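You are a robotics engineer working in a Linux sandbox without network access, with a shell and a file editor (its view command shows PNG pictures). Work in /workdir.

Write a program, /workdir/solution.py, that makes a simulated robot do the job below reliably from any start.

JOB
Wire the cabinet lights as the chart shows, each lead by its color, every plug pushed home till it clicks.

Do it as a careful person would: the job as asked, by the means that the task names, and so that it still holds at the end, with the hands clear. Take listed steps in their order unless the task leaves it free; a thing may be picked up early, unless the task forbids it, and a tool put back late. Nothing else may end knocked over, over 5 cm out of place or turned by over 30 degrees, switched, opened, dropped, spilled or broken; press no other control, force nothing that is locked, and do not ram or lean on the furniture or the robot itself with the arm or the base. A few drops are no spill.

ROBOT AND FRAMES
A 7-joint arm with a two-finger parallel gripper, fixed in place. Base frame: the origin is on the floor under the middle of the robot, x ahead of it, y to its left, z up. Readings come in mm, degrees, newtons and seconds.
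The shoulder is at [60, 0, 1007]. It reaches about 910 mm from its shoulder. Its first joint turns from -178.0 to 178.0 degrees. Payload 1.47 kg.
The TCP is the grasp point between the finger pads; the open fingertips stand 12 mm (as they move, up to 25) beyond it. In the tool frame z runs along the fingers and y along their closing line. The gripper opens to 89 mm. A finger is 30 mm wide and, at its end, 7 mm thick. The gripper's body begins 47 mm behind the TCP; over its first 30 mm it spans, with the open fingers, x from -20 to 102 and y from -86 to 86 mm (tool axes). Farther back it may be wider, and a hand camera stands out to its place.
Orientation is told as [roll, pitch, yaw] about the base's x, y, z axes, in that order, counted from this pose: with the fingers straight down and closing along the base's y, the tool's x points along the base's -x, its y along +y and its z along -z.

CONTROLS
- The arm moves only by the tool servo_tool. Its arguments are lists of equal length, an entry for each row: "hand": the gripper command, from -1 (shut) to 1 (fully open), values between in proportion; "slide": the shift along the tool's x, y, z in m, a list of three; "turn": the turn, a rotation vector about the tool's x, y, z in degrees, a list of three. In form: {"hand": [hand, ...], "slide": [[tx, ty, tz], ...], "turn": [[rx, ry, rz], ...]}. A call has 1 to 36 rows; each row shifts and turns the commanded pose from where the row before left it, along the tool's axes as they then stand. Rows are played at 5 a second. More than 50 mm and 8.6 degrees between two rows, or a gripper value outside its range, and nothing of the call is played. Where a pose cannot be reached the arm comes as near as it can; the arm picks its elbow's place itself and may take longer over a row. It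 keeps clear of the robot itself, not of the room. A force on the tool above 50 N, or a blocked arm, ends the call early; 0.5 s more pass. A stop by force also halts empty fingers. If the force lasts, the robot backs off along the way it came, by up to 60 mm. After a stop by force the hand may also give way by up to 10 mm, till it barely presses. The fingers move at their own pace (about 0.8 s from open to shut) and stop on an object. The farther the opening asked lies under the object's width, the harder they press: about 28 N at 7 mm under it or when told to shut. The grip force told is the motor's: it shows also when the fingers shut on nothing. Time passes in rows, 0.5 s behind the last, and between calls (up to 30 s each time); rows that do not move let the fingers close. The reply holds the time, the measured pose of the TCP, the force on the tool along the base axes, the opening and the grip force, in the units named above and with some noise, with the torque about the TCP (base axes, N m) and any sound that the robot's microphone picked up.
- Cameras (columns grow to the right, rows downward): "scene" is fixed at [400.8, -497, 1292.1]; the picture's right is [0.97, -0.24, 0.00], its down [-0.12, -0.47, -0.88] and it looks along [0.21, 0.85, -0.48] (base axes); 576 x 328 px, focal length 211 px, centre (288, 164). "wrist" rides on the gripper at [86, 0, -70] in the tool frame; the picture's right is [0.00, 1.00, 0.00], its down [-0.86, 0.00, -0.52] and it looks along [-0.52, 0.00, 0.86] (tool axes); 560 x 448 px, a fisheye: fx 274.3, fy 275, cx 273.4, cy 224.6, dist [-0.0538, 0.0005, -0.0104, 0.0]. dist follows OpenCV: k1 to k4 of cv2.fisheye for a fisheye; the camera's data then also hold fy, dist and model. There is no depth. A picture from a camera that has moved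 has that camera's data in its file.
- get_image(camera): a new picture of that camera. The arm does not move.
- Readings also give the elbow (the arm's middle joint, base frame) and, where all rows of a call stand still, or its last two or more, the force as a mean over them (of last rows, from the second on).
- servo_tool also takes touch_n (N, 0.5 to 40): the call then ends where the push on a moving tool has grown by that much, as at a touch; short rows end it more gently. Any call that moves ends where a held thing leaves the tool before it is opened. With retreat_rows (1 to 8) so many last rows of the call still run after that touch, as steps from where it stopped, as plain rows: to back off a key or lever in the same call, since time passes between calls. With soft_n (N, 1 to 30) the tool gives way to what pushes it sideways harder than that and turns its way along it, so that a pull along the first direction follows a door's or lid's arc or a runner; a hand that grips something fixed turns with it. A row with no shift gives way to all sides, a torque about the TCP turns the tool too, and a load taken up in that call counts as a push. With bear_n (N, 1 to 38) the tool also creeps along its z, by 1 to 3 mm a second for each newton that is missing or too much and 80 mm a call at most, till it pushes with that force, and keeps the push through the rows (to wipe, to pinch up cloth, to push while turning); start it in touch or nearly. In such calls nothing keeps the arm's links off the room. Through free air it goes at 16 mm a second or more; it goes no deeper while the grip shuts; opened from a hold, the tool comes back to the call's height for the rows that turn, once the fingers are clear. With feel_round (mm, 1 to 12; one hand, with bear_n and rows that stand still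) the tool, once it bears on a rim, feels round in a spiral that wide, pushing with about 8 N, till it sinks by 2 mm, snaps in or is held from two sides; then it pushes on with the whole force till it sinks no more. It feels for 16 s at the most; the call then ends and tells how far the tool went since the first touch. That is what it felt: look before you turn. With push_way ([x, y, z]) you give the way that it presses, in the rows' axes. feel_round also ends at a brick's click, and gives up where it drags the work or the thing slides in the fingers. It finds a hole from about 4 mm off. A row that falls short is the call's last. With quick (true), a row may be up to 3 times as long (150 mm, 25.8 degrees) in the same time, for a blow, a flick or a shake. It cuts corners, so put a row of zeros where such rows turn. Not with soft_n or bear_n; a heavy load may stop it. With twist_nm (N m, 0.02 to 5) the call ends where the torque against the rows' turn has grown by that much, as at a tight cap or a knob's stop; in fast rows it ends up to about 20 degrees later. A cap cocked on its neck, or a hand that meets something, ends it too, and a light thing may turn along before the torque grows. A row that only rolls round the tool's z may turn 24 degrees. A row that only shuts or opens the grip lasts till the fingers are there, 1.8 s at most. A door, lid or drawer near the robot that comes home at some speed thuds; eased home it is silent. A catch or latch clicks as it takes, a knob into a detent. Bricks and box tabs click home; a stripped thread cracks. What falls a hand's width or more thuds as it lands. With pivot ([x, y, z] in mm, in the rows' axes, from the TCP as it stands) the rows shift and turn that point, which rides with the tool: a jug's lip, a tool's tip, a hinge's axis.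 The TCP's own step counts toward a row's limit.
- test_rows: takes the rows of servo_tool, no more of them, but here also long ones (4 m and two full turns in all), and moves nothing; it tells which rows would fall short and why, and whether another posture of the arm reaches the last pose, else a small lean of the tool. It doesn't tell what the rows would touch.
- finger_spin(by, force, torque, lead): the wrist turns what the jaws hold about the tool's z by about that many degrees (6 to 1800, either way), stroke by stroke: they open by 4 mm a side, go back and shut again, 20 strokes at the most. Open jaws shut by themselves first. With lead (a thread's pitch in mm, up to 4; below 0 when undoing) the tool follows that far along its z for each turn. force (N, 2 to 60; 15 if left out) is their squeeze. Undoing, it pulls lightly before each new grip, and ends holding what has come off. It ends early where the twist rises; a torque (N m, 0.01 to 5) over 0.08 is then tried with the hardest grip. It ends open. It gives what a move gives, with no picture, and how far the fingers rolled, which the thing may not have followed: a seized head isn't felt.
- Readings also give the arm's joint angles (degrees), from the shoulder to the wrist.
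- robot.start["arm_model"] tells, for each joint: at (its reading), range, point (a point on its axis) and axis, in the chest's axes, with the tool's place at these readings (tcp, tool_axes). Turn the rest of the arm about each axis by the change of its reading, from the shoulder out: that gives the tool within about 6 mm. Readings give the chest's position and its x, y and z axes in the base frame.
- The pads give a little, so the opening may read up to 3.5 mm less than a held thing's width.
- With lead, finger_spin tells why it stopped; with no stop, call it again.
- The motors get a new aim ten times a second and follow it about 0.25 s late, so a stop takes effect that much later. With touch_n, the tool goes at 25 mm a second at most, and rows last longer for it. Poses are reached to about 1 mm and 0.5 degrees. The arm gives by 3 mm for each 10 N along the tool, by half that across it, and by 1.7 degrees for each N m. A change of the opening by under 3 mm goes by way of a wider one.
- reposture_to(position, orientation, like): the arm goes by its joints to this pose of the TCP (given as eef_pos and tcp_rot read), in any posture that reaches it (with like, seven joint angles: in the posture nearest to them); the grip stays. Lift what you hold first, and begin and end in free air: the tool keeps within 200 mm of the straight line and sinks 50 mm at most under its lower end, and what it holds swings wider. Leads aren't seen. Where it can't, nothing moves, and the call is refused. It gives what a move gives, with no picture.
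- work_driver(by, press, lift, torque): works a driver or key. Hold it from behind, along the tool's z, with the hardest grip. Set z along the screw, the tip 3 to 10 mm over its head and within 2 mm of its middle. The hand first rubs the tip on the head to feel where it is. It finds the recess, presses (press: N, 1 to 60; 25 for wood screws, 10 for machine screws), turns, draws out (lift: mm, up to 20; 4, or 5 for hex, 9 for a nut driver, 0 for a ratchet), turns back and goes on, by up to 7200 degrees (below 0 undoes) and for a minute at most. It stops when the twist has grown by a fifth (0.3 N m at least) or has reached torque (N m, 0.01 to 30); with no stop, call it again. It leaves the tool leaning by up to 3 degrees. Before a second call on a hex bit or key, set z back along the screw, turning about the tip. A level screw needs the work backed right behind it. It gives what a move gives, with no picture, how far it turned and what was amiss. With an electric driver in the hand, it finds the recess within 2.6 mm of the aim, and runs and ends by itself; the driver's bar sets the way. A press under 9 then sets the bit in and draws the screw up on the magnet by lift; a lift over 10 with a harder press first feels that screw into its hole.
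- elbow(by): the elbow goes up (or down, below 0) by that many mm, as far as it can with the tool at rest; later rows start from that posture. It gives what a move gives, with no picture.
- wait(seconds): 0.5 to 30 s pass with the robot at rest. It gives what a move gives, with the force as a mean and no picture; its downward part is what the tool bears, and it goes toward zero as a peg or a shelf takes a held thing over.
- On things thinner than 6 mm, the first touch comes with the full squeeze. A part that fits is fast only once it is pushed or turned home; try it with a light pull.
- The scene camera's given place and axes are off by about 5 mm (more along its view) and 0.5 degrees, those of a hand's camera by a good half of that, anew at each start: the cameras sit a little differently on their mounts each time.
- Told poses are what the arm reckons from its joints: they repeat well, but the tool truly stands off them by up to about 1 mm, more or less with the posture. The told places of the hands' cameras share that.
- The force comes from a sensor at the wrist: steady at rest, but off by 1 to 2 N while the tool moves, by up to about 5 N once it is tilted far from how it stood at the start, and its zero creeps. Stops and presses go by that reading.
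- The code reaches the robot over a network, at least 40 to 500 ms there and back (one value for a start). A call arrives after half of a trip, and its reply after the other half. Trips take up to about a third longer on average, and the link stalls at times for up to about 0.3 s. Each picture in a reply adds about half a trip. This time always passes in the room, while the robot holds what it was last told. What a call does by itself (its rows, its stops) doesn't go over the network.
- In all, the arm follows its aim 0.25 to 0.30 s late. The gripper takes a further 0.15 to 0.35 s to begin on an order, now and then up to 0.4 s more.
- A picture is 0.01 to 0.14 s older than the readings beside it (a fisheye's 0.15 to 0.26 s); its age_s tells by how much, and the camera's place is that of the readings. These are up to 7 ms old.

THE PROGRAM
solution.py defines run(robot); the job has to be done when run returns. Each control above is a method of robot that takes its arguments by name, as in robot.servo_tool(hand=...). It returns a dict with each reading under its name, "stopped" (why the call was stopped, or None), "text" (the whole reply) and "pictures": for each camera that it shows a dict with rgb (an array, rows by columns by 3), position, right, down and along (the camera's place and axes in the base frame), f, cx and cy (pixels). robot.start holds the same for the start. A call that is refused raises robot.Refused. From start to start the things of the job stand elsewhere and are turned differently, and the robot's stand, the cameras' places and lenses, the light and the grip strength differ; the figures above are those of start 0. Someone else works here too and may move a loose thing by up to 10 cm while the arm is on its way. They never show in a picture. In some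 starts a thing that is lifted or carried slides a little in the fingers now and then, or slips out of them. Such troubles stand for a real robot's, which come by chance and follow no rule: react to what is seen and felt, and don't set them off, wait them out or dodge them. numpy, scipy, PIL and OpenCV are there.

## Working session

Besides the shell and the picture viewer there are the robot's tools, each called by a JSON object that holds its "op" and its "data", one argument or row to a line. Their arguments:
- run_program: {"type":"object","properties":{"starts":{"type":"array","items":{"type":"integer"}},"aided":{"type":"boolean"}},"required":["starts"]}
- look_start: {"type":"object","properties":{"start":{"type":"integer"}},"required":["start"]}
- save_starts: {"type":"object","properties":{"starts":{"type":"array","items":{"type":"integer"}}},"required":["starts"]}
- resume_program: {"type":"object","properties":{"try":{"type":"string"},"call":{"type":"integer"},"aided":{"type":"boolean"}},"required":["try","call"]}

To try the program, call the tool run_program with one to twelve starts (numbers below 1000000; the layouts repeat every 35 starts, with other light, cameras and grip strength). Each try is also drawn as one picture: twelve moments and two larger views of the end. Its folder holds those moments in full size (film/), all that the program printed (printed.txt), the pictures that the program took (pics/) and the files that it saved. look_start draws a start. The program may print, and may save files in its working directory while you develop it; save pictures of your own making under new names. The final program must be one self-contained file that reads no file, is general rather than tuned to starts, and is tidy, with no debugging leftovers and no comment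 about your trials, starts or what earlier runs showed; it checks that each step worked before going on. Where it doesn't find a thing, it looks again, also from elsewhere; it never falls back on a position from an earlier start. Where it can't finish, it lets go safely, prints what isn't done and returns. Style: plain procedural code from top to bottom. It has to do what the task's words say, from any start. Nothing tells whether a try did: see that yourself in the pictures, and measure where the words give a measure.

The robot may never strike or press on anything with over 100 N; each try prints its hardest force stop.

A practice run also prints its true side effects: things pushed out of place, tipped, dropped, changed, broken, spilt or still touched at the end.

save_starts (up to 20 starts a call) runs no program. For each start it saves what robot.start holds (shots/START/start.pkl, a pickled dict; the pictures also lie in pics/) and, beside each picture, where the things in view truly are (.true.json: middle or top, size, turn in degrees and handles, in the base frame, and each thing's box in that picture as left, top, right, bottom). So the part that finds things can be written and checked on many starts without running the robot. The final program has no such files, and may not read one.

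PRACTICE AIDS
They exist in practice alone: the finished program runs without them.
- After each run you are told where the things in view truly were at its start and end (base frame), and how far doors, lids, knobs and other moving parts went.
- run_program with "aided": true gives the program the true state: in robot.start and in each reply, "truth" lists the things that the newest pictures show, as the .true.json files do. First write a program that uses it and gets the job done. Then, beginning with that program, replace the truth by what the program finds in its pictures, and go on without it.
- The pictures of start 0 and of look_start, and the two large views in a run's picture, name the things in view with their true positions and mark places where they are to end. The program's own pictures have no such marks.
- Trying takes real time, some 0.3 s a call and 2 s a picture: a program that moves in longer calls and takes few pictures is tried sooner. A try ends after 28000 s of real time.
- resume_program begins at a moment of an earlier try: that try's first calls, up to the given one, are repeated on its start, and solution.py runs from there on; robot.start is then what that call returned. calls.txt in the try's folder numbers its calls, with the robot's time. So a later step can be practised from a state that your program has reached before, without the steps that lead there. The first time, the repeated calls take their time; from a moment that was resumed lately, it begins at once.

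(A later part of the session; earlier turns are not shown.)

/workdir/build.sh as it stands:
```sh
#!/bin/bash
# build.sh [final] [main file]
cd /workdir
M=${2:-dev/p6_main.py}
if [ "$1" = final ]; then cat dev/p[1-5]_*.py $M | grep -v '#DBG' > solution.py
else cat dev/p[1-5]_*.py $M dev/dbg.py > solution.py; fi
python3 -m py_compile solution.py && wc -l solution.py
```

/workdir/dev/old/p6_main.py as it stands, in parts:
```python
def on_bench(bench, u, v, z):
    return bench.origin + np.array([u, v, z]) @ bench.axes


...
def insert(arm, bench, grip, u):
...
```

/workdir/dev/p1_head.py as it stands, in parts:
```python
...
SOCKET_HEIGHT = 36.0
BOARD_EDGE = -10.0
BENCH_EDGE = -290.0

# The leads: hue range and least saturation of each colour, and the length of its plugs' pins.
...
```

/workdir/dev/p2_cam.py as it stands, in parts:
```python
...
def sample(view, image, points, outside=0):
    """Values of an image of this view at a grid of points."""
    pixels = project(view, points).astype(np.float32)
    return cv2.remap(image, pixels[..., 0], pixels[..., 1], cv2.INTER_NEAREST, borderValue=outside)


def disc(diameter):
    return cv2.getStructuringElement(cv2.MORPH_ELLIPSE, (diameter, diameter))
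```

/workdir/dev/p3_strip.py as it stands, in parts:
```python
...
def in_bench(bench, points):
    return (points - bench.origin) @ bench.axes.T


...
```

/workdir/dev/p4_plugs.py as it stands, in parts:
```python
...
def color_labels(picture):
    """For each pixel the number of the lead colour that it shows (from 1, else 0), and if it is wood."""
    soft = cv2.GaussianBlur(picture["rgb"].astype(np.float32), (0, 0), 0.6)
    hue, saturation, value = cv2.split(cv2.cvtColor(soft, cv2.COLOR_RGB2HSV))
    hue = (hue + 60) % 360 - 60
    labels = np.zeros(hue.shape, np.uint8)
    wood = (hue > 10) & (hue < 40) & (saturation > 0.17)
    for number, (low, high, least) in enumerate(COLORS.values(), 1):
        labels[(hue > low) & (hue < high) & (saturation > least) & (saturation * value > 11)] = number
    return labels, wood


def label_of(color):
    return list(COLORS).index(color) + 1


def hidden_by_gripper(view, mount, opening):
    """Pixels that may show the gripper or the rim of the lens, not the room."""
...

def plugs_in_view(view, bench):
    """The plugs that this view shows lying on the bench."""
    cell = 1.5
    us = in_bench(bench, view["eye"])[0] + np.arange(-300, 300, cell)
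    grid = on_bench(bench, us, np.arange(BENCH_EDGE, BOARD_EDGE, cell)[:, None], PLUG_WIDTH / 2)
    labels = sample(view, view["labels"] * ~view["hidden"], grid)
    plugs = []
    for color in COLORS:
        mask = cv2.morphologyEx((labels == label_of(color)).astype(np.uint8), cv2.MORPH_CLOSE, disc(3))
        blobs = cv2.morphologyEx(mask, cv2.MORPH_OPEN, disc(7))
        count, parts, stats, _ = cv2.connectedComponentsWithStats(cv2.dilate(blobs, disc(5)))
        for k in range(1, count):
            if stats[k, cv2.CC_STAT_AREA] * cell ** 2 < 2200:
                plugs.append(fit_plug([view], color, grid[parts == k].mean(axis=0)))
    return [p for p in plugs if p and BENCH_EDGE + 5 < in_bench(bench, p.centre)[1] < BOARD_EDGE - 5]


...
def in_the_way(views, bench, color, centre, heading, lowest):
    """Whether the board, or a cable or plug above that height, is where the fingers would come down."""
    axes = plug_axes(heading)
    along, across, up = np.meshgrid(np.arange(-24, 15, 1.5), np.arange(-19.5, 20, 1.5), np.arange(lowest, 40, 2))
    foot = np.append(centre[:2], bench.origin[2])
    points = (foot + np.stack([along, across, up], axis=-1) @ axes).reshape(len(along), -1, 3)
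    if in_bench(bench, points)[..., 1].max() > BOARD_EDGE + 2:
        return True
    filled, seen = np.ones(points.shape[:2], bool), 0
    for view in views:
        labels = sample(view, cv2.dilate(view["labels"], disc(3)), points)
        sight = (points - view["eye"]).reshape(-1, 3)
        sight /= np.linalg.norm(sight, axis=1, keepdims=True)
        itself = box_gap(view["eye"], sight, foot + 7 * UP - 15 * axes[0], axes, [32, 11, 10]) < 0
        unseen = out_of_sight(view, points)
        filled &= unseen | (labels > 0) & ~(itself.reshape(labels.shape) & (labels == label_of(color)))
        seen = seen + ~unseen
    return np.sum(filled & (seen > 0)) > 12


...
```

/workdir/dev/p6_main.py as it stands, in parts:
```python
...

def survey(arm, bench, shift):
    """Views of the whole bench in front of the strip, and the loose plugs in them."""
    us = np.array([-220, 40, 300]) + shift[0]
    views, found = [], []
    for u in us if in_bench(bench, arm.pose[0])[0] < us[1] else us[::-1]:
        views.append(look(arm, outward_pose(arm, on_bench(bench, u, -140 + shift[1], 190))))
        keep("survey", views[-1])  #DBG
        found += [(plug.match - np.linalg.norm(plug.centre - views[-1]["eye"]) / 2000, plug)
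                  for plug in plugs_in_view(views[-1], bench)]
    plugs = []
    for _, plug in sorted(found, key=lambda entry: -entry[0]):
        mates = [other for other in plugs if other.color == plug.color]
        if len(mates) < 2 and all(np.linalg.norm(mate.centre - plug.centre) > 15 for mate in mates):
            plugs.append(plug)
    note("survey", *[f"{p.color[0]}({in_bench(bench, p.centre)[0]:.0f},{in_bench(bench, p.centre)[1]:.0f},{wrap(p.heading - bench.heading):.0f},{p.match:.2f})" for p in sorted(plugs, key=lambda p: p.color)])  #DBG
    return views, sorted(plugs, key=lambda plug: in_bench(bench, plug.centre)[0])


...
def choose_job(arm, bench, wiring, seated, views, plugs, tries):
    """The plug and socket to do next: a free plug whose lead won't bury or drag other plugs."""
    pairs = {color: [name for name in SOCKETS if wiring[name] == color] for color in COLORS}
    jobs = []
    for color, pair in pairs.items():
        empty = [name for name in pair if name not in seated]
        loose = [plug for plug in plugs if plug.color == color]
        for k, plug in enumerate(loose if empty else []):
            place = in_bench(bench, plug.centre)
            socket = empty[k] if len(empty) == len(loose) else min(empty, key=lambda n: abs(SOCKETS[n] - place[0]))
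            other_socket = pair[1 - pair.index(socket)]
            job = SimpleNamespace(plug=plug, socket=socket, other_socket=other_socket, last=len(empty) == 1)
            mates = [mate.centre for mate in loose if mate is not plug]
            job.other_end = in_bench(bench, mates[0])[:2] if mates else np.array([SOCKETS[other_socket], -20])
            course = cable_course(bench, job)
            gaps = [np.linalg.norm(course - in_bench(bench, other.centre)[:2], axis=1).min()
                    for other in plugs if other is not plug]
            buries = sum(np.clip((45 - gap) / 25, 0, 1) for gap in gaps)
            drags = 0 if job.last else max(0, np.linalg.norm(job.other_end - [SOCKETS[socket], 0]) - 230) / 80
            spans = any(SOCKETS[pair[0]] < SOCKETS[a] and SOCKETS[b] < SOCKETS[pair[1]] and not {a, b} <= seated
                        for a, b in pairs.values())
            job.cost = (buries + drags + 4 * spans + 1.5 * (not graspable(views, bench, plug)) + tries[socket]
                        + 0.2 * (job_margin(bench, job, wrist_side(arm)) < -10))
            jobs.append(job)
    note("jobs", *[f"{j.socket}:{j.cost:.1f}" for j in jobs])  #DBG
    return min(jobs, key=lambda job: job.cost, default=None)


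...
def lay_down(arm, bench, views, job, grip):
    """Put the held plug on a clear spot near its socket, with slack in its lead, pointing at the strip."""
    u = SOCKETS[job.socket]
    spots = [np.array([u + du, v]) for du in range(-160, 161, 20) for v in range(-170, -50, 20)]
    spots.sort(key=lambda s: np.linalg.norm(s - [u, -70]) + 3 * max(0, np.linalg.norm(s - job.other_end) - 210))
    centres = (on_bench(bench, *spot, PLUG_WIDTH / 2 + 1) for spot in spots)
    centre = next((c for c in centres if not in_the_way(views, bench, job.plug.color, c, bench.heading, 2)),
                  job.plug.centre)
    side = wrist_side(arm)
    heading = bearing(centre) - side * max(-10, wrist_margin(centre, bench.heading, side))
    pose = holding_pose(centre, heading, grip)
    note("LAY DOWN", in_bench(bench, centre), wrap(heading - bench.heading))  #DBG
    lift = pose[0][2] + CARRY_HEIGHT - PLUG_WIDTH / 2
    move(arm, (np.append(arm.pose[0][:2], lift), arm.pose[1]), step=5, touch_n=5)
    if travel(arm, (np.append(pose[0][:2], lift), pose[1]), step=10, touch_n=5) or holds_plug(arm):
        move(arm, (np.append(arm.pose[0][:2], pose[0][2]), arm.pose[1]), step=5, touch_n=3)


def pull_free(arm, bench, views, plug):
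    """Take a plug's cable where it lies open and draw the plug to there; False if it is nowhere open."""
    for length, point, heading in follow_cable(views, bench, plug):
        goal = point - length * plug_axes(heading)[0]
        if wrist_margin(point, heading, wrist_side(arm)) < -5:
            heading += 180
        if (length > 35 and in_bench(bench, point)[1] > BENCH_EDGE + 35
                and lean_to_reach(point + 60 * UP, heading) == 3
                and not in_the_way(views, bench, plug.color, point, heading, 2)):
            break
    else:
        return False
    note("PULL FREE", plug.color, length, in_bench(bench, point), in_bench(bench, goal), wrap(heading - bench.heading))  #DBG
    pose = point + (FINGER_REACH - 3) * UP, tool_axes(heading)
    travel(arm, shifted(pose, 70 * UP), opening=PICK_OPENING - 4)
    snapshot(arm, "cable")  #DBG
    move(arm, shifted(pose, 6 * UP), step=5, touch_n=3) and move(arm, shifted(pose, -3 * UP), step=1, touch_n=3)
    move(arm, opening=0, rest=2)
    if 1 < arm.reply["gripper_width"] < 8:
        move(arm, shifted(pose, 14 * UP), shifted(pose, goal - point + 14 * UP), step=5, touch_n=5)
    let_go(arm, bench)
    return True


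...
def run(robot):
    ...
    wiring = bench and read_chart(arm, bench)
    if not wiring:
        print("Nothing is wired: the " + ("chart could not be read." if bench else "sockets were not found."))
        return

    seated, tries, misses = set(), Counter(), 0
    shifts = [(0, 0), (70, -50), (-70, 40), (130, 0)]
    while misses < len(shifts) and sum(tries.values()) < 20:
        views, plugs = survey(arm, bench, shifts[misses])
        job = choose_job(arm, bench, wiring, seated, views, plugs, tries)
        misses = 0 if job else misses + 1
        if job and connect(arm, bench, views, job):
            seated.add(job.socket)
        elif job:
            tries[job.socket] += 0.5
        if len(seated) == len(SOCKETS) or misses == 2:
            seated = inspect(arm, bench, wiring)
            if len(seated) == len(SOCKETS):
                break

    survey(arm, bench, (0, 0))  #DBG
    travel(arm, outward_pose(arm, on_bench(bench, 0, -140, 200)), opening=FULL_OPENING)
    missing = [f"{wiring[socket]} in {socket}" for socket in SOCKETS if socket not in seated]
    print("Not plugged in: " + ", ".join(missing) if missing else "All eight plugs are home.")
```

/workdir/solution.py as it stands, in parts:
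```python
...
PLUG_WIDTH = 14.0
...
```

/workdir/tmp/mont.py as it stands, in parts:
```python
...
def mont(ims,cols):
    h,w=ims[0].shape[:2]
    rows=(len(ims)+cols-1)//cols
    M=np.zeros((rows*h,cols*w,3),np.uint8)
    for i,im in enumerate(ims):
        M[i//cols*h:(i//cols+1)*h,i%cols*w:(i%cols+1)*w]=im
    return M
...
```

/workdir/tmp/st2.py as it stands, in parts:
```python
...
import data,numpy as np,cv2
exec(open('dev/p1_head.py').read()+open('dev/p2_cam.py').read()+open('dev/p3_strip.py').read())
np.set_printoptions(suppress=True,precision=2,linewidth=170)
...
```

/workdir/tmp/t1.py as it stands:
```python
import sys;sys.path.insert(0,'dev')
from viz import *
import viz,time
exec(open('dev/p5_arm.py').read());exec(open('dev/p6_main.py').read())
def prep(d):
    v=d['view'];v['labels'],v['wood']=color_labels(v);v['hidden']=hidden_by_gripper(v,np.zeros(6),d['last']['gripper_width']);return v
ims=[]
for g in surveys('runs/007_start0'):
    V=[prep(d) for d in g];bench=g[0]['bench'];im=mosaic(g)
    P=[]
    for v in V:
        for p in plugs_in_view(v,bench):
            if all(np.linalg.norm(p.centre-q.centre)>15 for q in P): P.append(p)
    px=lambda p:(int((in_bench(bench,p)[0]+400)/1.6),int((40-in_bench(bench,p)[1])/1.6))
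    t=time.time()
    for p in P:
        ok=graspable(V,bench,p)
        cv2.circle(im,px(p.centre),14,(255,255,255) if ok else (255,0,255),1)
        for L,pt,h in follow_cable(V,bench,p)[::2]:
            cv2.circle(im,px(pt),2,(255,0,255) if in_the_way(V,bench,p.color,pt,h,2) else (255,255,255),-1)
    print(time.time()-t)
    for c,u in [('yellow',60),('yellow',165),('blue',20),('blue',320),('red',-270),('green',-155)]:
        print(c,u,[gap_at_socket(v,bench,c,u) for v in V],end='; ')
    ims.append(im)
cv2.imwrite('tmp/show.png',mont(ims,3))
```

View /workdir/tmp/show.png

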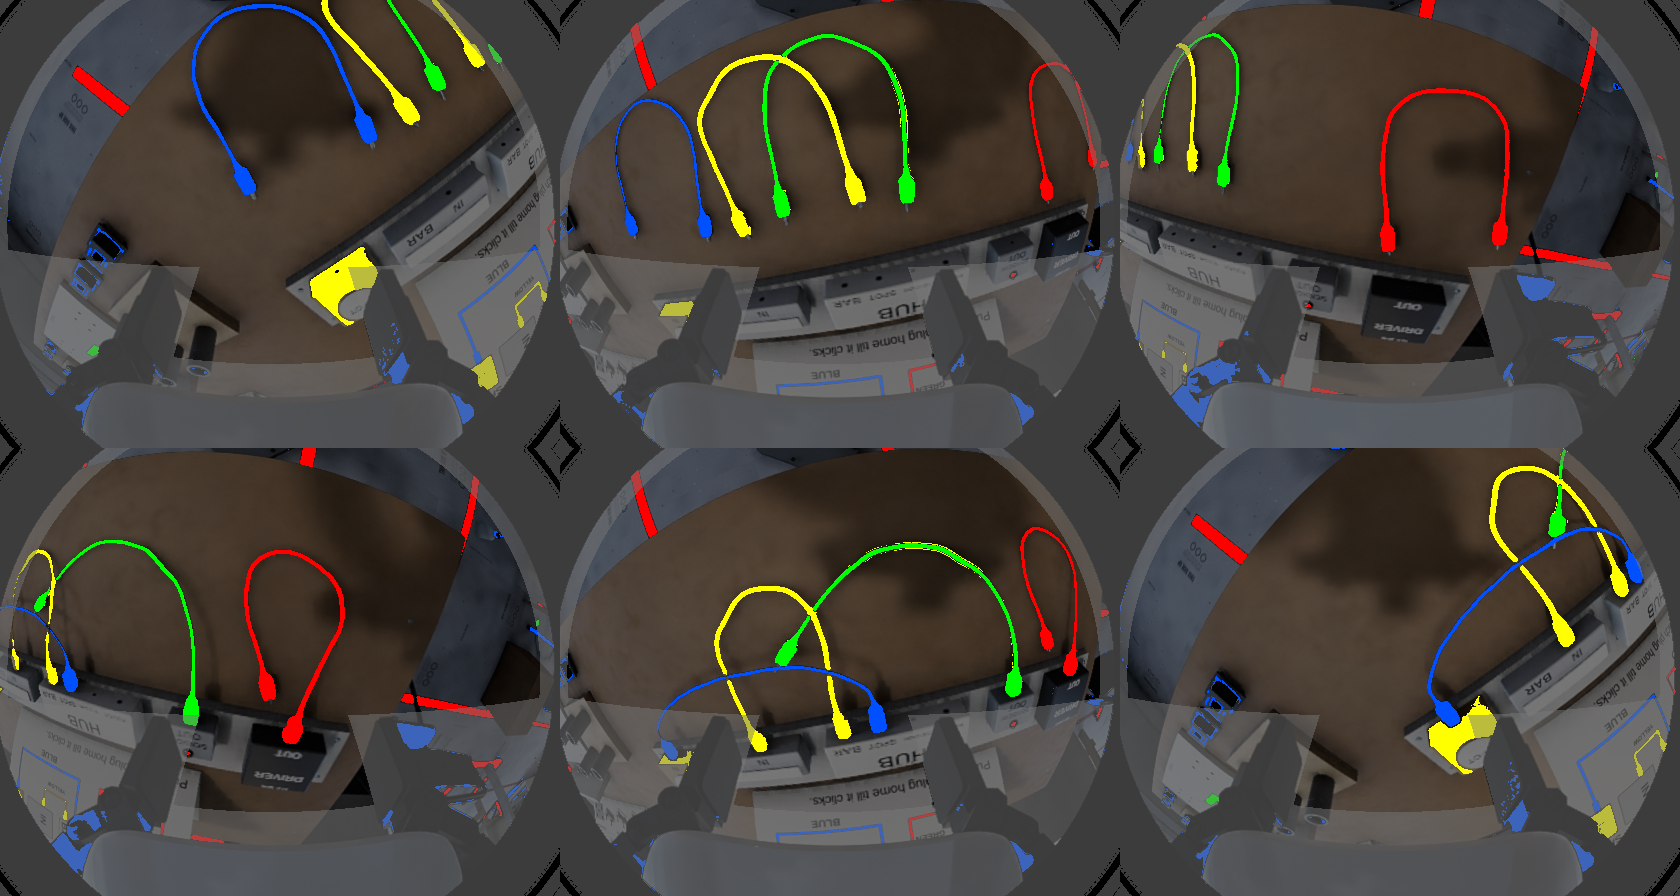

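```bash
cd /workdir && python3 - <<'E'
s=open('dev/p4_plugs.py').read()
s=s.replace('''    return labels, wood
''','''    # Where green blurs into wood, a thin yellow fringe shows.
    green, yellow = ((labels == label_of(color)).astype(np.uint8) for color in ("green", "yellow"))
    labels[cv2.dilate(green, disc(5)) * yellow > cv2.morphologyEx(yellow, cv2.MORPH_OPEN, disc(3))] = 0
    return labels, wood
''')
s=s.replace('''    return np.sum(filled & (seen > 0)) > 12''','''    low = up.reshape(filled.shape) < PLUG_WIDTH
    return np.sum(filled & (seen + low > 1) & (seen > 0)) > 12''')
s=s.replace("(seen + low > 1) & (seen > 0)","(seen + low > 1)")
open('dev/p4_plugs.py','w').write(s)
s=open('tmp/t1.py').read()
s=s.replace("    print(time.time()-t)\n","    print([(p.color[0],in_bench(bench,p.centre)[:2].round().tolist(),round(float(p.match),2)) for v in V for p in plugs_in_view(v,bench) if p.match<.75])\n")
s=s[:s.index("    for c,u in")]+s[s.index("    ims.append"):]
open('tmp/t1.py','w').write(s)
E
python3 tmp/t1.py
```

```text
[('g', [103.0, -104.0], 0.71), ('y', [26.0, -100.0], 0.72)]
[]
[('r', [-426.0, -56.0], 0.72)]
[('r', [-425.0, -56.0], 0.72), ('y', [38.0, -104.0], 0.5)]
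[('g', [103.0, -103.0], 0.7)]
[('g', [104.0, -103.0], 0.65)]
[('r', [-446.0, -63.0], 0.53), ('y', [58.0, -143.0], 0.55)]
[('y', [68.0, -93.0], 0.54), ('b', [-186.0, -76.0], 0.62), ('y', [52.0, -100.0], 0.59), ('b', [120.0, -116.0], 0.74)]
```

View /workdir/tmp/show.png

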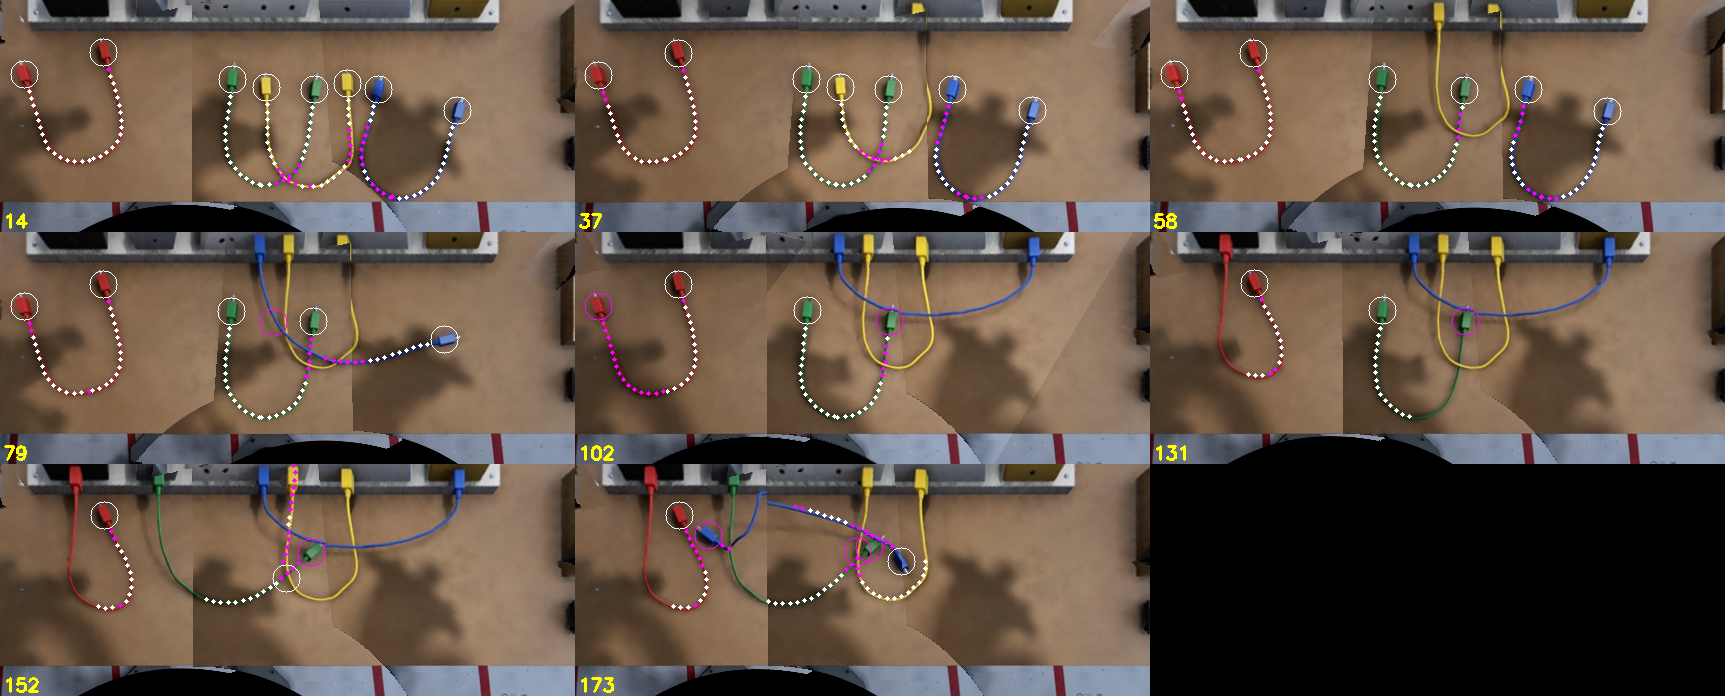

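```bash
cd /workdir && python3 - <<'E'
s=open('dev/p1_head.py').read()
s=s.replace('''BOARD_EDGE = -10.0
BENCH_EDGE = -290.0
''','''
# The free part of the bench top: from its left end to the next work, from its front edge to the strip.
BENCH_LEFT, BENCH_RIGHT, BENCH_EDGE, BOARD_EDGE = -410.0, 490.0, -290.0, -10.0
''')
open('dev/p1_head.py','w').write(s)
s=open('dev/p4_plugs.py').read()
s=s.replace('''    return [p for p in plugs if p and BENCH_EDGE + 5 < in_bench(bench, p.centre)[1] < BOARD_EDGE - 5]
''','''    return [plug for plug in plugs if plug and on_free_bench(bench, plug.centre, 5)]
''')
s=s.replace('''def plugs_in_view(''','''def on_free_bench(bench, point, border):
    u, v, _ = in_bench(bench, point)
    return BENCH_LEFT + border < u < BENCH_RIGHT - border and BENCH_EDGE + border < v < BOARD_EDGE - border


def plugs_in_view(''')
open('dev/p4_plugs.py','w').write(s)
s=open('dev/p6_main.py').read()
s=s.replace('''def survey(arm, bench, shift):
    """Views of the whole bench in front of the strip, and the loose plugs in them."""''','''def survey(arm, bench, shift, wanted):
    """Views of the bench in front of the strip, and the loose plugs in them, of each colour as many as wanted."""''')
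s=s.replace("if len(mates) < 2 and","if len(mates) < wanted[plug.color] and")
s=s.replace('''        views, plugs = survey(arm, bench, shifts[misses])
''','''        wanted = Counter(color for socket, color in wiring.items() if socket not in seated)
        views, plugs = survey(arm, bench, shifts[misses], wanted)
''')
s=s.replace("survey(arm, bench, (0, 0))  #DBG","survey(arm, bench, (0, 0), Counter(wiring.values()))  #DBG")
s=s.replace("for k, plug in enumerate(loose if empty else []):","for k, plug in enumerate(loose):")
s=s.replace('''        if (length > 35 and in_bench(bench, point)[1] > BENCH_EDGE + 35
                and lean_to_reach''','''        if (length > 35 and on_free_bench(bench, point, 30) and lean_to_reach''')
s=s.replace('''    centres = (on_bench(bench, *spot, PLUG_WIDTH / 2 + 1) for spot in spots)
    centre = next((c for c in centres if not in_the_way(views, bench, job.plug.color, c, bench.heading, 2)),
                  job.plug.centre)''','''    centres = (on_bench(bench, *spot, PLUG_WIDTH / 2 + 1) for spot in spots)
    centre = next((c for c in centres if on_free_bench(bench, c, 45)
                   and not in_the_way(views, bench, job.plug.color, c, bench.heading, 2)), job.plug.centre)''')
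open('dev/p6_main.py','w').write(s)
E
./build.sh
```

```text
877 solution.py
```

{"op": "run_program", "data": {
  "starts": [0,13,14,4],
  "aided": true
}}

```text
start 0: the program ran to its end; ended at 347 s after 209 calls; force stops 0; side effects: none; picture: runs/010_start0/film.png
truly, at the start (base frame, mm): red lead middle [200.0, 539.0, 743.0]; red plug middle [193.0, 662.0, 747.0], turned -29.0 degrees; red plug middle [308.0, 597.0, 747.0], turned -29.0 degrees; green lead middle [382.0, 306.0, 743.0]; green plug middle [425.0, 423.0, 747.0], turned -52.0 degrees; green plug middle [506.0, 319.0, 747.0], turned -52.0 degrees; yellow lead middle [432.0, 254.0, 744.0]; yellow plug middle [451.0, 376.0, 747.0], turned -42.0 degrees; yellow plug middle [549.0, 287.0, 747.0], turned -42.0 degrees; blue lead middle [520.0, 137.0, 743.0]; blue plug middle [577.0, 246.0, 747.0], turned -60.0 degrees; blue plug middle [643.0, 131.0, 747.0], turned -60.0 degrees
truly, at the end (base frame, mm): red lead middle [314.0, 505.0, 756.0]; red plug middle [305.0, 645.0, 776.0], turned -45.0 degrees; red plug middle [454.0, 496.0, 776.0], turned -45.0 degrees; green lead middle [368.0, 440.0, 757.0]; green plug middle [388.0, 565.0, 776.0], turned -45.0 degrees; green plug middle [484.0, 470.0, 776.0], turned -45.0 degrees; yellow lead middle [488.0, 353.0, 762.0]; yellow plug middle [538.0, 411.0, 776.0], turned -45.0 degrees; blue lead middle [569.0, 286.0, 766.0]; blue plug middle [510.0, 440.0, 776.0], turned -45.0 degrees; blue plug middle [722.0, 228.0, 776.0], turned -45.0 degrees; wiring chart middle [704.0, 596.0, 873.0], turned -46.0 degrees
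All eight plugs are home.

start 13: the program ran to its end; ended at 490 s after 226 calls; force stops 0; side effects: none; picture: runs/010_start13/film.png
truly, at the start (base frame, mm): red lead middle [266.0, 406.0, 743.0]; red plug middle [287.0, 527.0, 747.0], turned -42.0 degrees; red plug middle [384.0, 438.0, 747.0], turned -42.0 degrees; green lead middle [428.0, 225.0, 743.0]; green plug middle [402.0, 340.0, 747.0], turned -15.0 degrees; green plug middle [530.0, 306.0, 747.0], turned -15.0 degrees; yellow lead middle [542.0, 92.0, 743.0]; yellow plug middle [494.0, 205.0, 747.0], turned -10.0 degrees; blue lead middle [721.0, -65.0, 743.0]; blue plug middle [682.0, 51.0, 747.0], turned -14.0 degrees; blue plug middle [810.0, 20.0, 747.0], turned -14.0 degrees
truly, at the end (base frame, mm): red lead middle [384.0, 363.0, 760.0]; red plug middle [376.0, 503.0, 776.0], turned -45.0 degrees; red plug middle [524.0, 355.0, 776.0], turned -45.0 degrees; green lead middle [425.0, 312.0, 758.0]; green plug middle [459.0, 424.0, 776.0], turned -45.0 degrees; green plug middle [554.0, 328.0, 776.0], turned -45.0 degrees; yellow lead middle [573.0, 162.0, 757.0]; yellow plug middle [609.0, 270.0, 776.0], turned -45.0 degrees; yellow plug middle [683.0, 196.0, 776.0], turned -45.0 degrees; blue lead middle [639.0, 144.0, 768.0]; blue plug middle [581.0, 298.0, 776.0], turned -45.0 degrees; blue plug middle [793.0, 86.0, 776.0], turned -45.0 degrees; wiring chart middle [804.0, 406.0, 873.0], turned -48.0 degrees
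All eight plugs are home.

start 14: the program ran to its end; ended at 426 s after 207 calls; force stops 0; side effects: none; picture: runs/010_start14/film.png
truly, at the start (base frame, mm): red lead middle [164.0, 500.0, 743.0]; red plug middle [237.0, 599.0, 747.0], turned -69.0 degrees; red plug middle [285.0, 476.0, 747.0], turned -69.0 degrees; green lead middle [379.0, 303.0, 743.0]; green plug middle [395.0, 427.0, 747.0], turned -39.0 degrees; green plug middle [497.0, 343.0, 747.0], turned -39.0 degrees; yellow lead middle [417.0, 310.0, 744.0]; yellow plug middle [489.0, 411.0, 747.0], turned -71.0 degrees; yellow plug middle [533.0, 287.0, 747.0], turned -71.0 degrees; blue lead middle [398.0, 158.0, 738.0]; blue plug middle [463.0, 262.0, 747.0], turned -65.0 degrees; blue plug middle [520.0, 142.0, 747.0], turned -65.0 degrees; leg socket middle [739.0, -60.0, 758.0], turned -45.0 degrees
truly, at the end (base frame, mm): red lead middle [312.0, 505.0, 759.0]; red plug middle [305.0, 645.0, 776.0], turned -45.0 degrees; red plug middle [454.0, 496.0, 776.0], turned -45.0 degrees; green lead middle [388.0, 431.0, 758.0]; green plug middle [388.0, 565.0, 776.0], turned -45.0 degrees; green plug middle [484.0, 470.0, 776.0], turned -45.0 degrees; yellow lead middle [490.0, 328.0, 760.0]; yellow plug middle [538.0, 411.0, 776.0], turned -45.0 degrees; yellow plug middle [613.0, 337.0, 776.0], turned -45.0 degrees; blue lead middle [568.0, 285.0, 767.0]; blue plug middle [510.0, 440.0, 776.0], turned -45.0 degrees; blue plug middle [722.0, 228.0, 776.0], turned -45.0 degrees; wiring chart middle [663.0, 684.0, 873.0], turned -60.0 degrees
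All eight plugs are home.

start 4: the program ran to its end; ended at 371 s after 228 calls; force stops 0; side effects: none; picture: runs/010_start4/film.png
truly, at the start (base frame, mm): red lead middle [388.0, 273.0, 743.0]; red plug middle [381.0, 396.0, 747.0], turned -29.0 degrees; red plug middle [496.0, 331.0, 747.0], turned -30.0 degrees; green lead middle [408.0, 213.0, 744.0]; green plug middle [417.0, 338.0, 747.0], turned -36.0 degrees; green plug middle [523.0, 259.0, 747.0], turned -37.0 degrees; yellow lead middle [525.0, 58.0, 743.0]; yellow plug middle [505.0, 179.0, 747.0], turned -24.0 degrees; yellow plug middle [626.0, 126.0, 747.0], turned -24.0 degrees; blue lead middle [548.0, -11.0, 744.0]; blue plug middle [532.0, 111.0, 747.0], turned -25.0 degrees; blue plug middle [652.0, 54.0, 747.0], turned -25.0 degrees
truly, at the end (base frame, mm): red lead middle [385.0, 363.0, 757.0]; red plug middle [376.0, 503.0, 776.0], turned -45.0 degrees; red plug middle [524.0, 355.0, 776.0], turned -45.0 degrees; green lead middle [433.0, 303.0, 758.0]; green plug middle [459.0, 423.0, 776.0], turned -45.0 degrees; green plug middle [554.0, 328.0, 776.0], turned -45.0 degrees; yellow lead middle [573.0, 161.0, 757.0]; yellow plug middle [609.0, 270.0, 776.0], turned -45.0 degrees; yellow plug middle [684.0, 196.0, 776.0], turned -45.0 degrees; blue lead middle [639.0, 144.0, 768.0]; blue plug middle [581.0, 298.0, 776.0], turned -45.0 degrees; blue plug middle [793.0, 86.0, 776.0], turned -45.0 degrees; wiring chart middle [787.0, 512.0, 873.0], turned -51.0 degrees
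All eight plugs are home.
```

```bash
cd /workdir && cat > dev/brief.sh <<'E'
#!/bin/bash
for r in "$@"; do echo "== $r"; grep -v "^\[[0-9]*\]   \. " $r/log.txt | sed 's/np.float64//g; s/\([0-9]\.[0-9]\)[0-9]\{5,\}/\1/g' | cut -c1-200 | awk '/ gap /{g=g" "$5"/"$6; next} {if(g){print "gaps",g; g=""} print}'; done
E
chmod +x dev/brief.sh; dev/brief.sh runs/010_start13 runs/010_start14; python3 dev/viz.py e runs/010_start*
```

```text
== runs/010_start13
[12] strip [179.6 633.4 740. ] 44.92 [-3.1 -5.4  1.3 -0.1  0.1 -0.1] 8
[14] chart [((1, 2, 1, 2, 4, 3, 3, 4), 13), ((4, 1, 2, 1, 2, 4, 3, 3), 10), ((4, 4, 1, 2, 1, 2, 3, 3), 7)]
[16] chart [((1, 2, 1, 2, 4, 3, 3, 4), 35)]
[22] survey b(266,-116,31,0.84) b(380,-47,28,0.79) g(-134,-112,30,0.84) g(-20,-44,29,0.84) r(-349,-60,3,0.82) r(-218,-53,3,0.81) y(25,-140,35,0.82) y(133,-64,35,0.75)
[22] jobs driver OUT:0.0 hub POWER:1.9 sensor OUT:0.2 hub SENSOR:1.2 hub BAR:0.2 bar IN:0.2 hub SPOT:5.9 spot IN:5.7
[24] job red driver OUT 1 {1: (13.1), -1: (-18.8)} True
[26] plug red [-349.2  -60.2    9.5] 2.92 -6.03 0.86 lean 3
[34] depth [ 0.5 -1.2  0.4] True
[43] survey b(266,-116,31,0.84) b(380,-47,29,0.78) g(-20,-44,28,0.84) g(-135,-112,31,0.84) r(-217,-53,5,0.80) y(25,-139,36,0.82) y(133,-64,35,0.76)
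[43] jobs hub POWER:0.6 sensor OUT:0.2 hub SENSOR:1.2 hub BAR:0.2 bar IN:0.2 hub SPOT:5.9 spot IN:5.7
[45] job green sensor OUT 1 {1: (-29.9), -1: (-1.8)} True
[49] plug green [-134.1 -111.5    7.3] 29.93 -2.99 0.88 lean 3
[57] depth [0.5 0.5 0.1] True
[66] survey b(266,-116,30,0.84) b(380,-47,28,0.80) g(-22,-44,14,0.80) r(-217,-53,4,0.81) y(25,-139,35,0.83) y(133,-64,33,0.76)
[66] jobs hub POWER:0.2 hub SENSOR:0.0 hub BAR:0.0 bar IN:0.0 hub SPOT:5.7 spot IN:5.5
[68] job green hub SENSOR -1 {-1: (11.5), 1: (-26.3)} True
[70] plug green [-22.  -44.1   7.2] 14.44 -4.24 0.88 lean 3
[78] depth [0.5 0.8 0.6] True
[87] survey b(266,-115,31,0.84) b(380,-46,28,0.80) r(-217,-53,4,0.82) y(25,-139,35,0.83) y(133,-63,33,0.75)
[87] jobs hub POWER:0.0 hub BAR:0.0 bar IN:0.0 hub SPOT:5.7 spot IN:5.5
[89] job red hub POWER -1 {-1: (-4.1), 1: (-7.6)} True
[91] plug red [-217.4  -53.     7.5] 4.32 -1.77 0.88 lean 3
[99] depth [0.6 0.6 0.5] True
[108] survey b(266,-115,30,0.85) b(380,-47,28,0.80) y(25,-139,35,0.84) y(133,-64,33,0.75)
[108] jobs hub BAR:0.0 bar IN:0.0 hub SPOT:5.7 spot IN:5.5
[110] job yellow hub BAR -1 {-1: (18.9), 1: (-55.8)} True
[112] plug yellow [  24.6 -139.8    7.2] 36.22 -0.43 0.85 lean 3
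[120] depth [0.4 1.1 0.4] True
[129] survey b(266,-116,31,0.84) b(380,-47,28,0.79) y(136,-62,28,0.75)
[129] jobs bar IN:0.0 hub SPOT:5.7 spot IN:5.5
[131] job yellow bar IN -1 {-1: (27.8), 1: (-62.1)} True
[133] plug yellow [133.1 -64.4   8.5] 35.36 -0.01 0.85 lean 3
[141] depth [ 0.7 -0.   0.5] True
[150] survey b(266,-116,31,0.84) b(380,-47,28,0.80)
[150] jobs hub SPOT:1.7 spot IN:1.5
[152] PULL FREE blue 130.0 [ 435.8 -161.8    3. ] [ 438.3 -291.8    3. ] 1.09
[167] survey b(307,-176,17,0.85) b(411,-165,12,0.81)
[167] jobs hub SPOT:2.4 spot IN:0.5
[169] job blue spot IN -1 {-1: (38.6), 1: (-65.8)} True
[171] plug blue [ 410.5 -164.9    6.7] 13.71 -2.45 0.89 lean 9
[179] depth [0.5 1.1 0.2] True
[188] survey b(284,-166,22,0.86)
[188] jobs hub SPOT:0.0
[190] job blue hub SPOT -1 {-1: (15.3), 1: (-66.9)} True
[192] plug blue [ 284.  -166.6    6.8] 22.13 -1.19 0.89 lean 3
[200] depth [0.6 1.1 0.3] True
gaps  -1.0/0.86 -0.75/0.87 -0.25/0.86 -0.5/0.85 -1.0/0.82 0.0/0.85 -0.5/0.87 -1.5/0.89
[225] survey y(36,-15,2,0.59)
== runs/010_start14
[12] strip [ 30.2 684.8 740.2] 44.92 [ 3.2  0.7 -3.5 -0.3  0.  -0.1] 8
[14] chart [((1, 2, 1, 2, 4, 3, 3, 4), 11)]
[20] survey b(113,-172,-18,0.87) b(237,-216,-19,0.82) g(-52,-105,6,0.85) g(80,-93,7,0.85) r(-287,-93,-23,0.84) r(-166,-146,-24,0.82) y(145,-105,-25,0.83) y(26,-47,-25,0.82)
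[20] jobs driver OUT:0.0 hub POWER:0.6 sensor OUT:0.3 hub SENSOR:0.4 hub BAR:0.3 bar IN:1.2 hub SPOT:7.5 spot IN:4.7
[22] job red driver OUT 1 {1: (24.4), -1: (-51.9)} True
[24] plug red [-286.8  -94.     7.6] -23.29 -1.46 0.87 lean 3
[32] depth [-0.1  0.2 -0.1] True
[41] survey b(113,-172,-18,0.87) b(237,-216,-19,0.82) g(-52,-105,7,0.85) g(80,-93,7,0.85) r(-166,-147,-24,0.82) y(145,-105,-25,0.83) y(26,-47,-25,0.81)
[41] jobs hub POWER:0.8 sensor OUT:0.3 hub SENSOR:0.4 hub BAR:0.3 bar IN:1.2 hub SPOT:7.5 spot IN:4.7
[43] job green sensor OUT 1 {1: (1.0), -1: (-15.1)} True
[45] plug green [ -52.7 -104.5    5.9] 5.89 -1.99 0.88 lean 3
[53] depth [-0.4  1.6  0.3] True
[62] survey b(114,-172,-18,0.88) b(237,-216,-19,0.82) g(76,-91,-27,0.84) r(-166,-146,-24,0.82) y(145,-105,-25,0.83) y(26,-46,-25,0.83)
[62] jobs hub POWER:0.0 hub SENSOR:0.6 hub BAR:0.5 bar IN:1.2 hub SPOT:7.5 spot IN:4.7
[64] job red hub POWER 1 {1: (6.6), -1: (-43.6)} True
[66] plug red [-165.5 -146.6    7.9] -23.73 -3.57 0.88 lean 3
[74] depth [-0.2  0.3  0.2] True
[83] survey b(113,-172,-18,0.88) b(237,-216,-19,0.82) g(76,-91,-28,0.83) y(145,-105,-25,0.83) y(26,-47,-25,0.80)
[83] jobs hub SENSOR:0.0 hub BAR:0.5 bar IN:1.2 hub SPOT:7.5 spot IN:4.7
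[85] job green hub SENSOR 1 {1: (3.0), -1: (-21.9)} True
[87] plug green [ 75.  -90.6   7.4] -28.49 -9.88 0.86 lean 3
[95] depth [ 0.   0.9 -0.4] True
[104] survey b(113,-172,-18,0.88) b(237,-216,-19,0.83) y(145,-105,-25,0.83) y(25,-46,-31,0.83)
[104] jobs hub BAR:0.0 bar IN:1.2 hub SPOT:7.5 spot IN:4.7
[106] job yellow hub BAR 1 {1: (-4.3), -1: (-30.9)} True
[108] plug yellow [ 24.3 -45.8   6.9] -31.48 -4.43 0.81 lean 3
[116] depth [0.  0.8 0.1] True
[125] survey b(114,-172,-18,0.87) b(237,-216,-19,0.81) y(145,-105,-25,0.83)
[125] jobs bar IN:1.1 hub SPOT:6.5 spot IN:4.7
[127] job yellow bar IN 1 {1: (-13.7), -1: (-11.2)} True
[131] plug yellow [ 143.8 -105.2    9.3] -25.55 -9.88 0.86 lean 3
[139] depth [0.4 0.5 0.1] True
[148] survey b(237,-216,-19,0.83) b(113,-172,-18,0.83)
[148] jobs hub SPOT:0.9 spot IN:0.5
[150] job blue spot IN -1 {-1: (8.0), 1: (-26.2)} True
[152] plug blue [ 236.5 -216.5    7.5] -19.7 -7.2 0.87 lean 3
[160] depth [0.4 0.1 0. ] True
[169] survey b(118,-166,54,0.84)
[169] jobs hub SPOT:0.0
[171] job blue hub SPOT -1 {-1: (0.6), 1: (-65.2)} True
[173] plug blue [ 117.6 -166.6    8.2] 52.79 -2.24 0.89 lean 3
[181] depth [ 0.2  0.9 -0.1] True
gaps  -1.5/0.83 -1.25/0.87 0.0/0.83 -0.75/0.84 -1.0/0.85 -0.25/0.85 -0.75/0.85 -1.0/0.88
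[206] survey y(0,-90,143,0.52)
```

View /workdir/tmp/show.png

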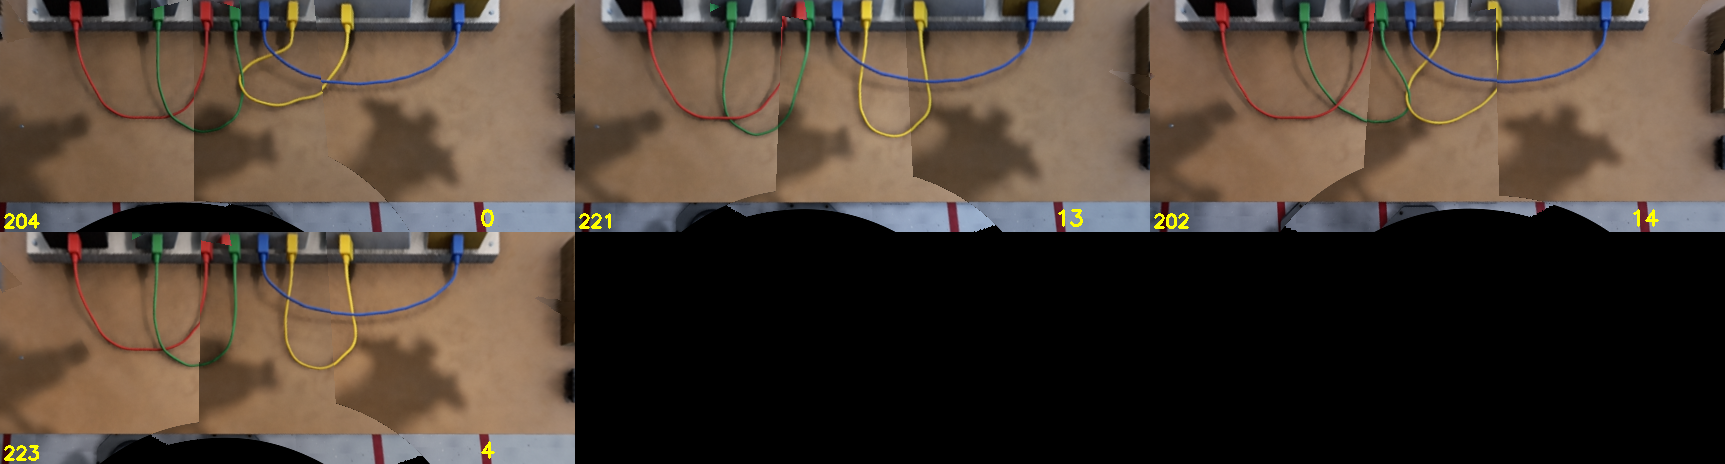

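```bash
cd /workdir && grep -h chart runs/010_start*/log.txt; cat > tmp/t3.py <<'E'
import sys;sys.path.insert(0,'dev')
from viz import *
PAL=np.array([[0,0,0],[0,0,255],[0,255,0],[0,255,255],[255,80,0]],'u1')
ims=[]
for r in sys.argv[1:]:
  for d in views(r):
    if d['name']!='chart': continue
    v=d['view'];l,w=color_labels(v);h=hidden_by_gripper(v,np.zeros(6),89)
    g=on_bench(d['bench'],np.arange(-350,350,1.3),220,np.arange(300,-40,-1.3)[:,None])
    im=sample(v,v['rgb'],g)[:,:,::-1].copy();L=sample(v,l*~h,g);im2=im//2;im2[L>0]=PAL[L[L>0]]
    ims.append(np.vstack([im,im2]))
cv2.imwrite('tmp/show.png',mont(ims,3))
E
python3 tmp/t3.py runs/010_start*; grep -h "stopped" runs/010_start*/log.txt | grep -v "touch_n': 22" | cut -c1-250
```

```text
[14] chart [((1, 2, 1, 2, 4, 3, 3, 4), 65)]
[14] chart [((1, 2, 1, 2, 4, 3, 3, 4), 13), ((4, 1, 2, 1, 2, 4, 3, 3), 10), ((4, 4, 1, 2, 1, 2, 3, 3), 7)]
[16] chart [((1, 2, 1, 2, 4, 3, 3, 4), 35)]
[14] chart [((1, 2, 1, 2, 4, 3, 3, 4), 11)]
[14] chart [((1, 2, 1, 2, 4, 3, 3, 4), 6)]
[16] chart []
[18] chart [((1, 2, 1, 2, 4, 3, 3, 4), 36)]
[156]   . servo 9 {'touch_n': 3} t=333.7 [ 435.4 -162.3   25.4] [0.0, -0.2, 45.9] F [-0.1 -0.3  0.6] w 17.5 0.3 j -28 117 {'stopped': 'row 9: the force on the tool changed by as much as was asked; the comm'}
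[179]   . servo 9 {'touch_n': 3} t=295.2 [ 129.2 -201.7   25.5] [0.0, -0.1, 91.0] F [ 0.8 -0.2 -0.2] w 17.5 0.1 j -2 98 {'stopped': 'row 9: the force on the tool changed by as much as was asked; the comm'}
```

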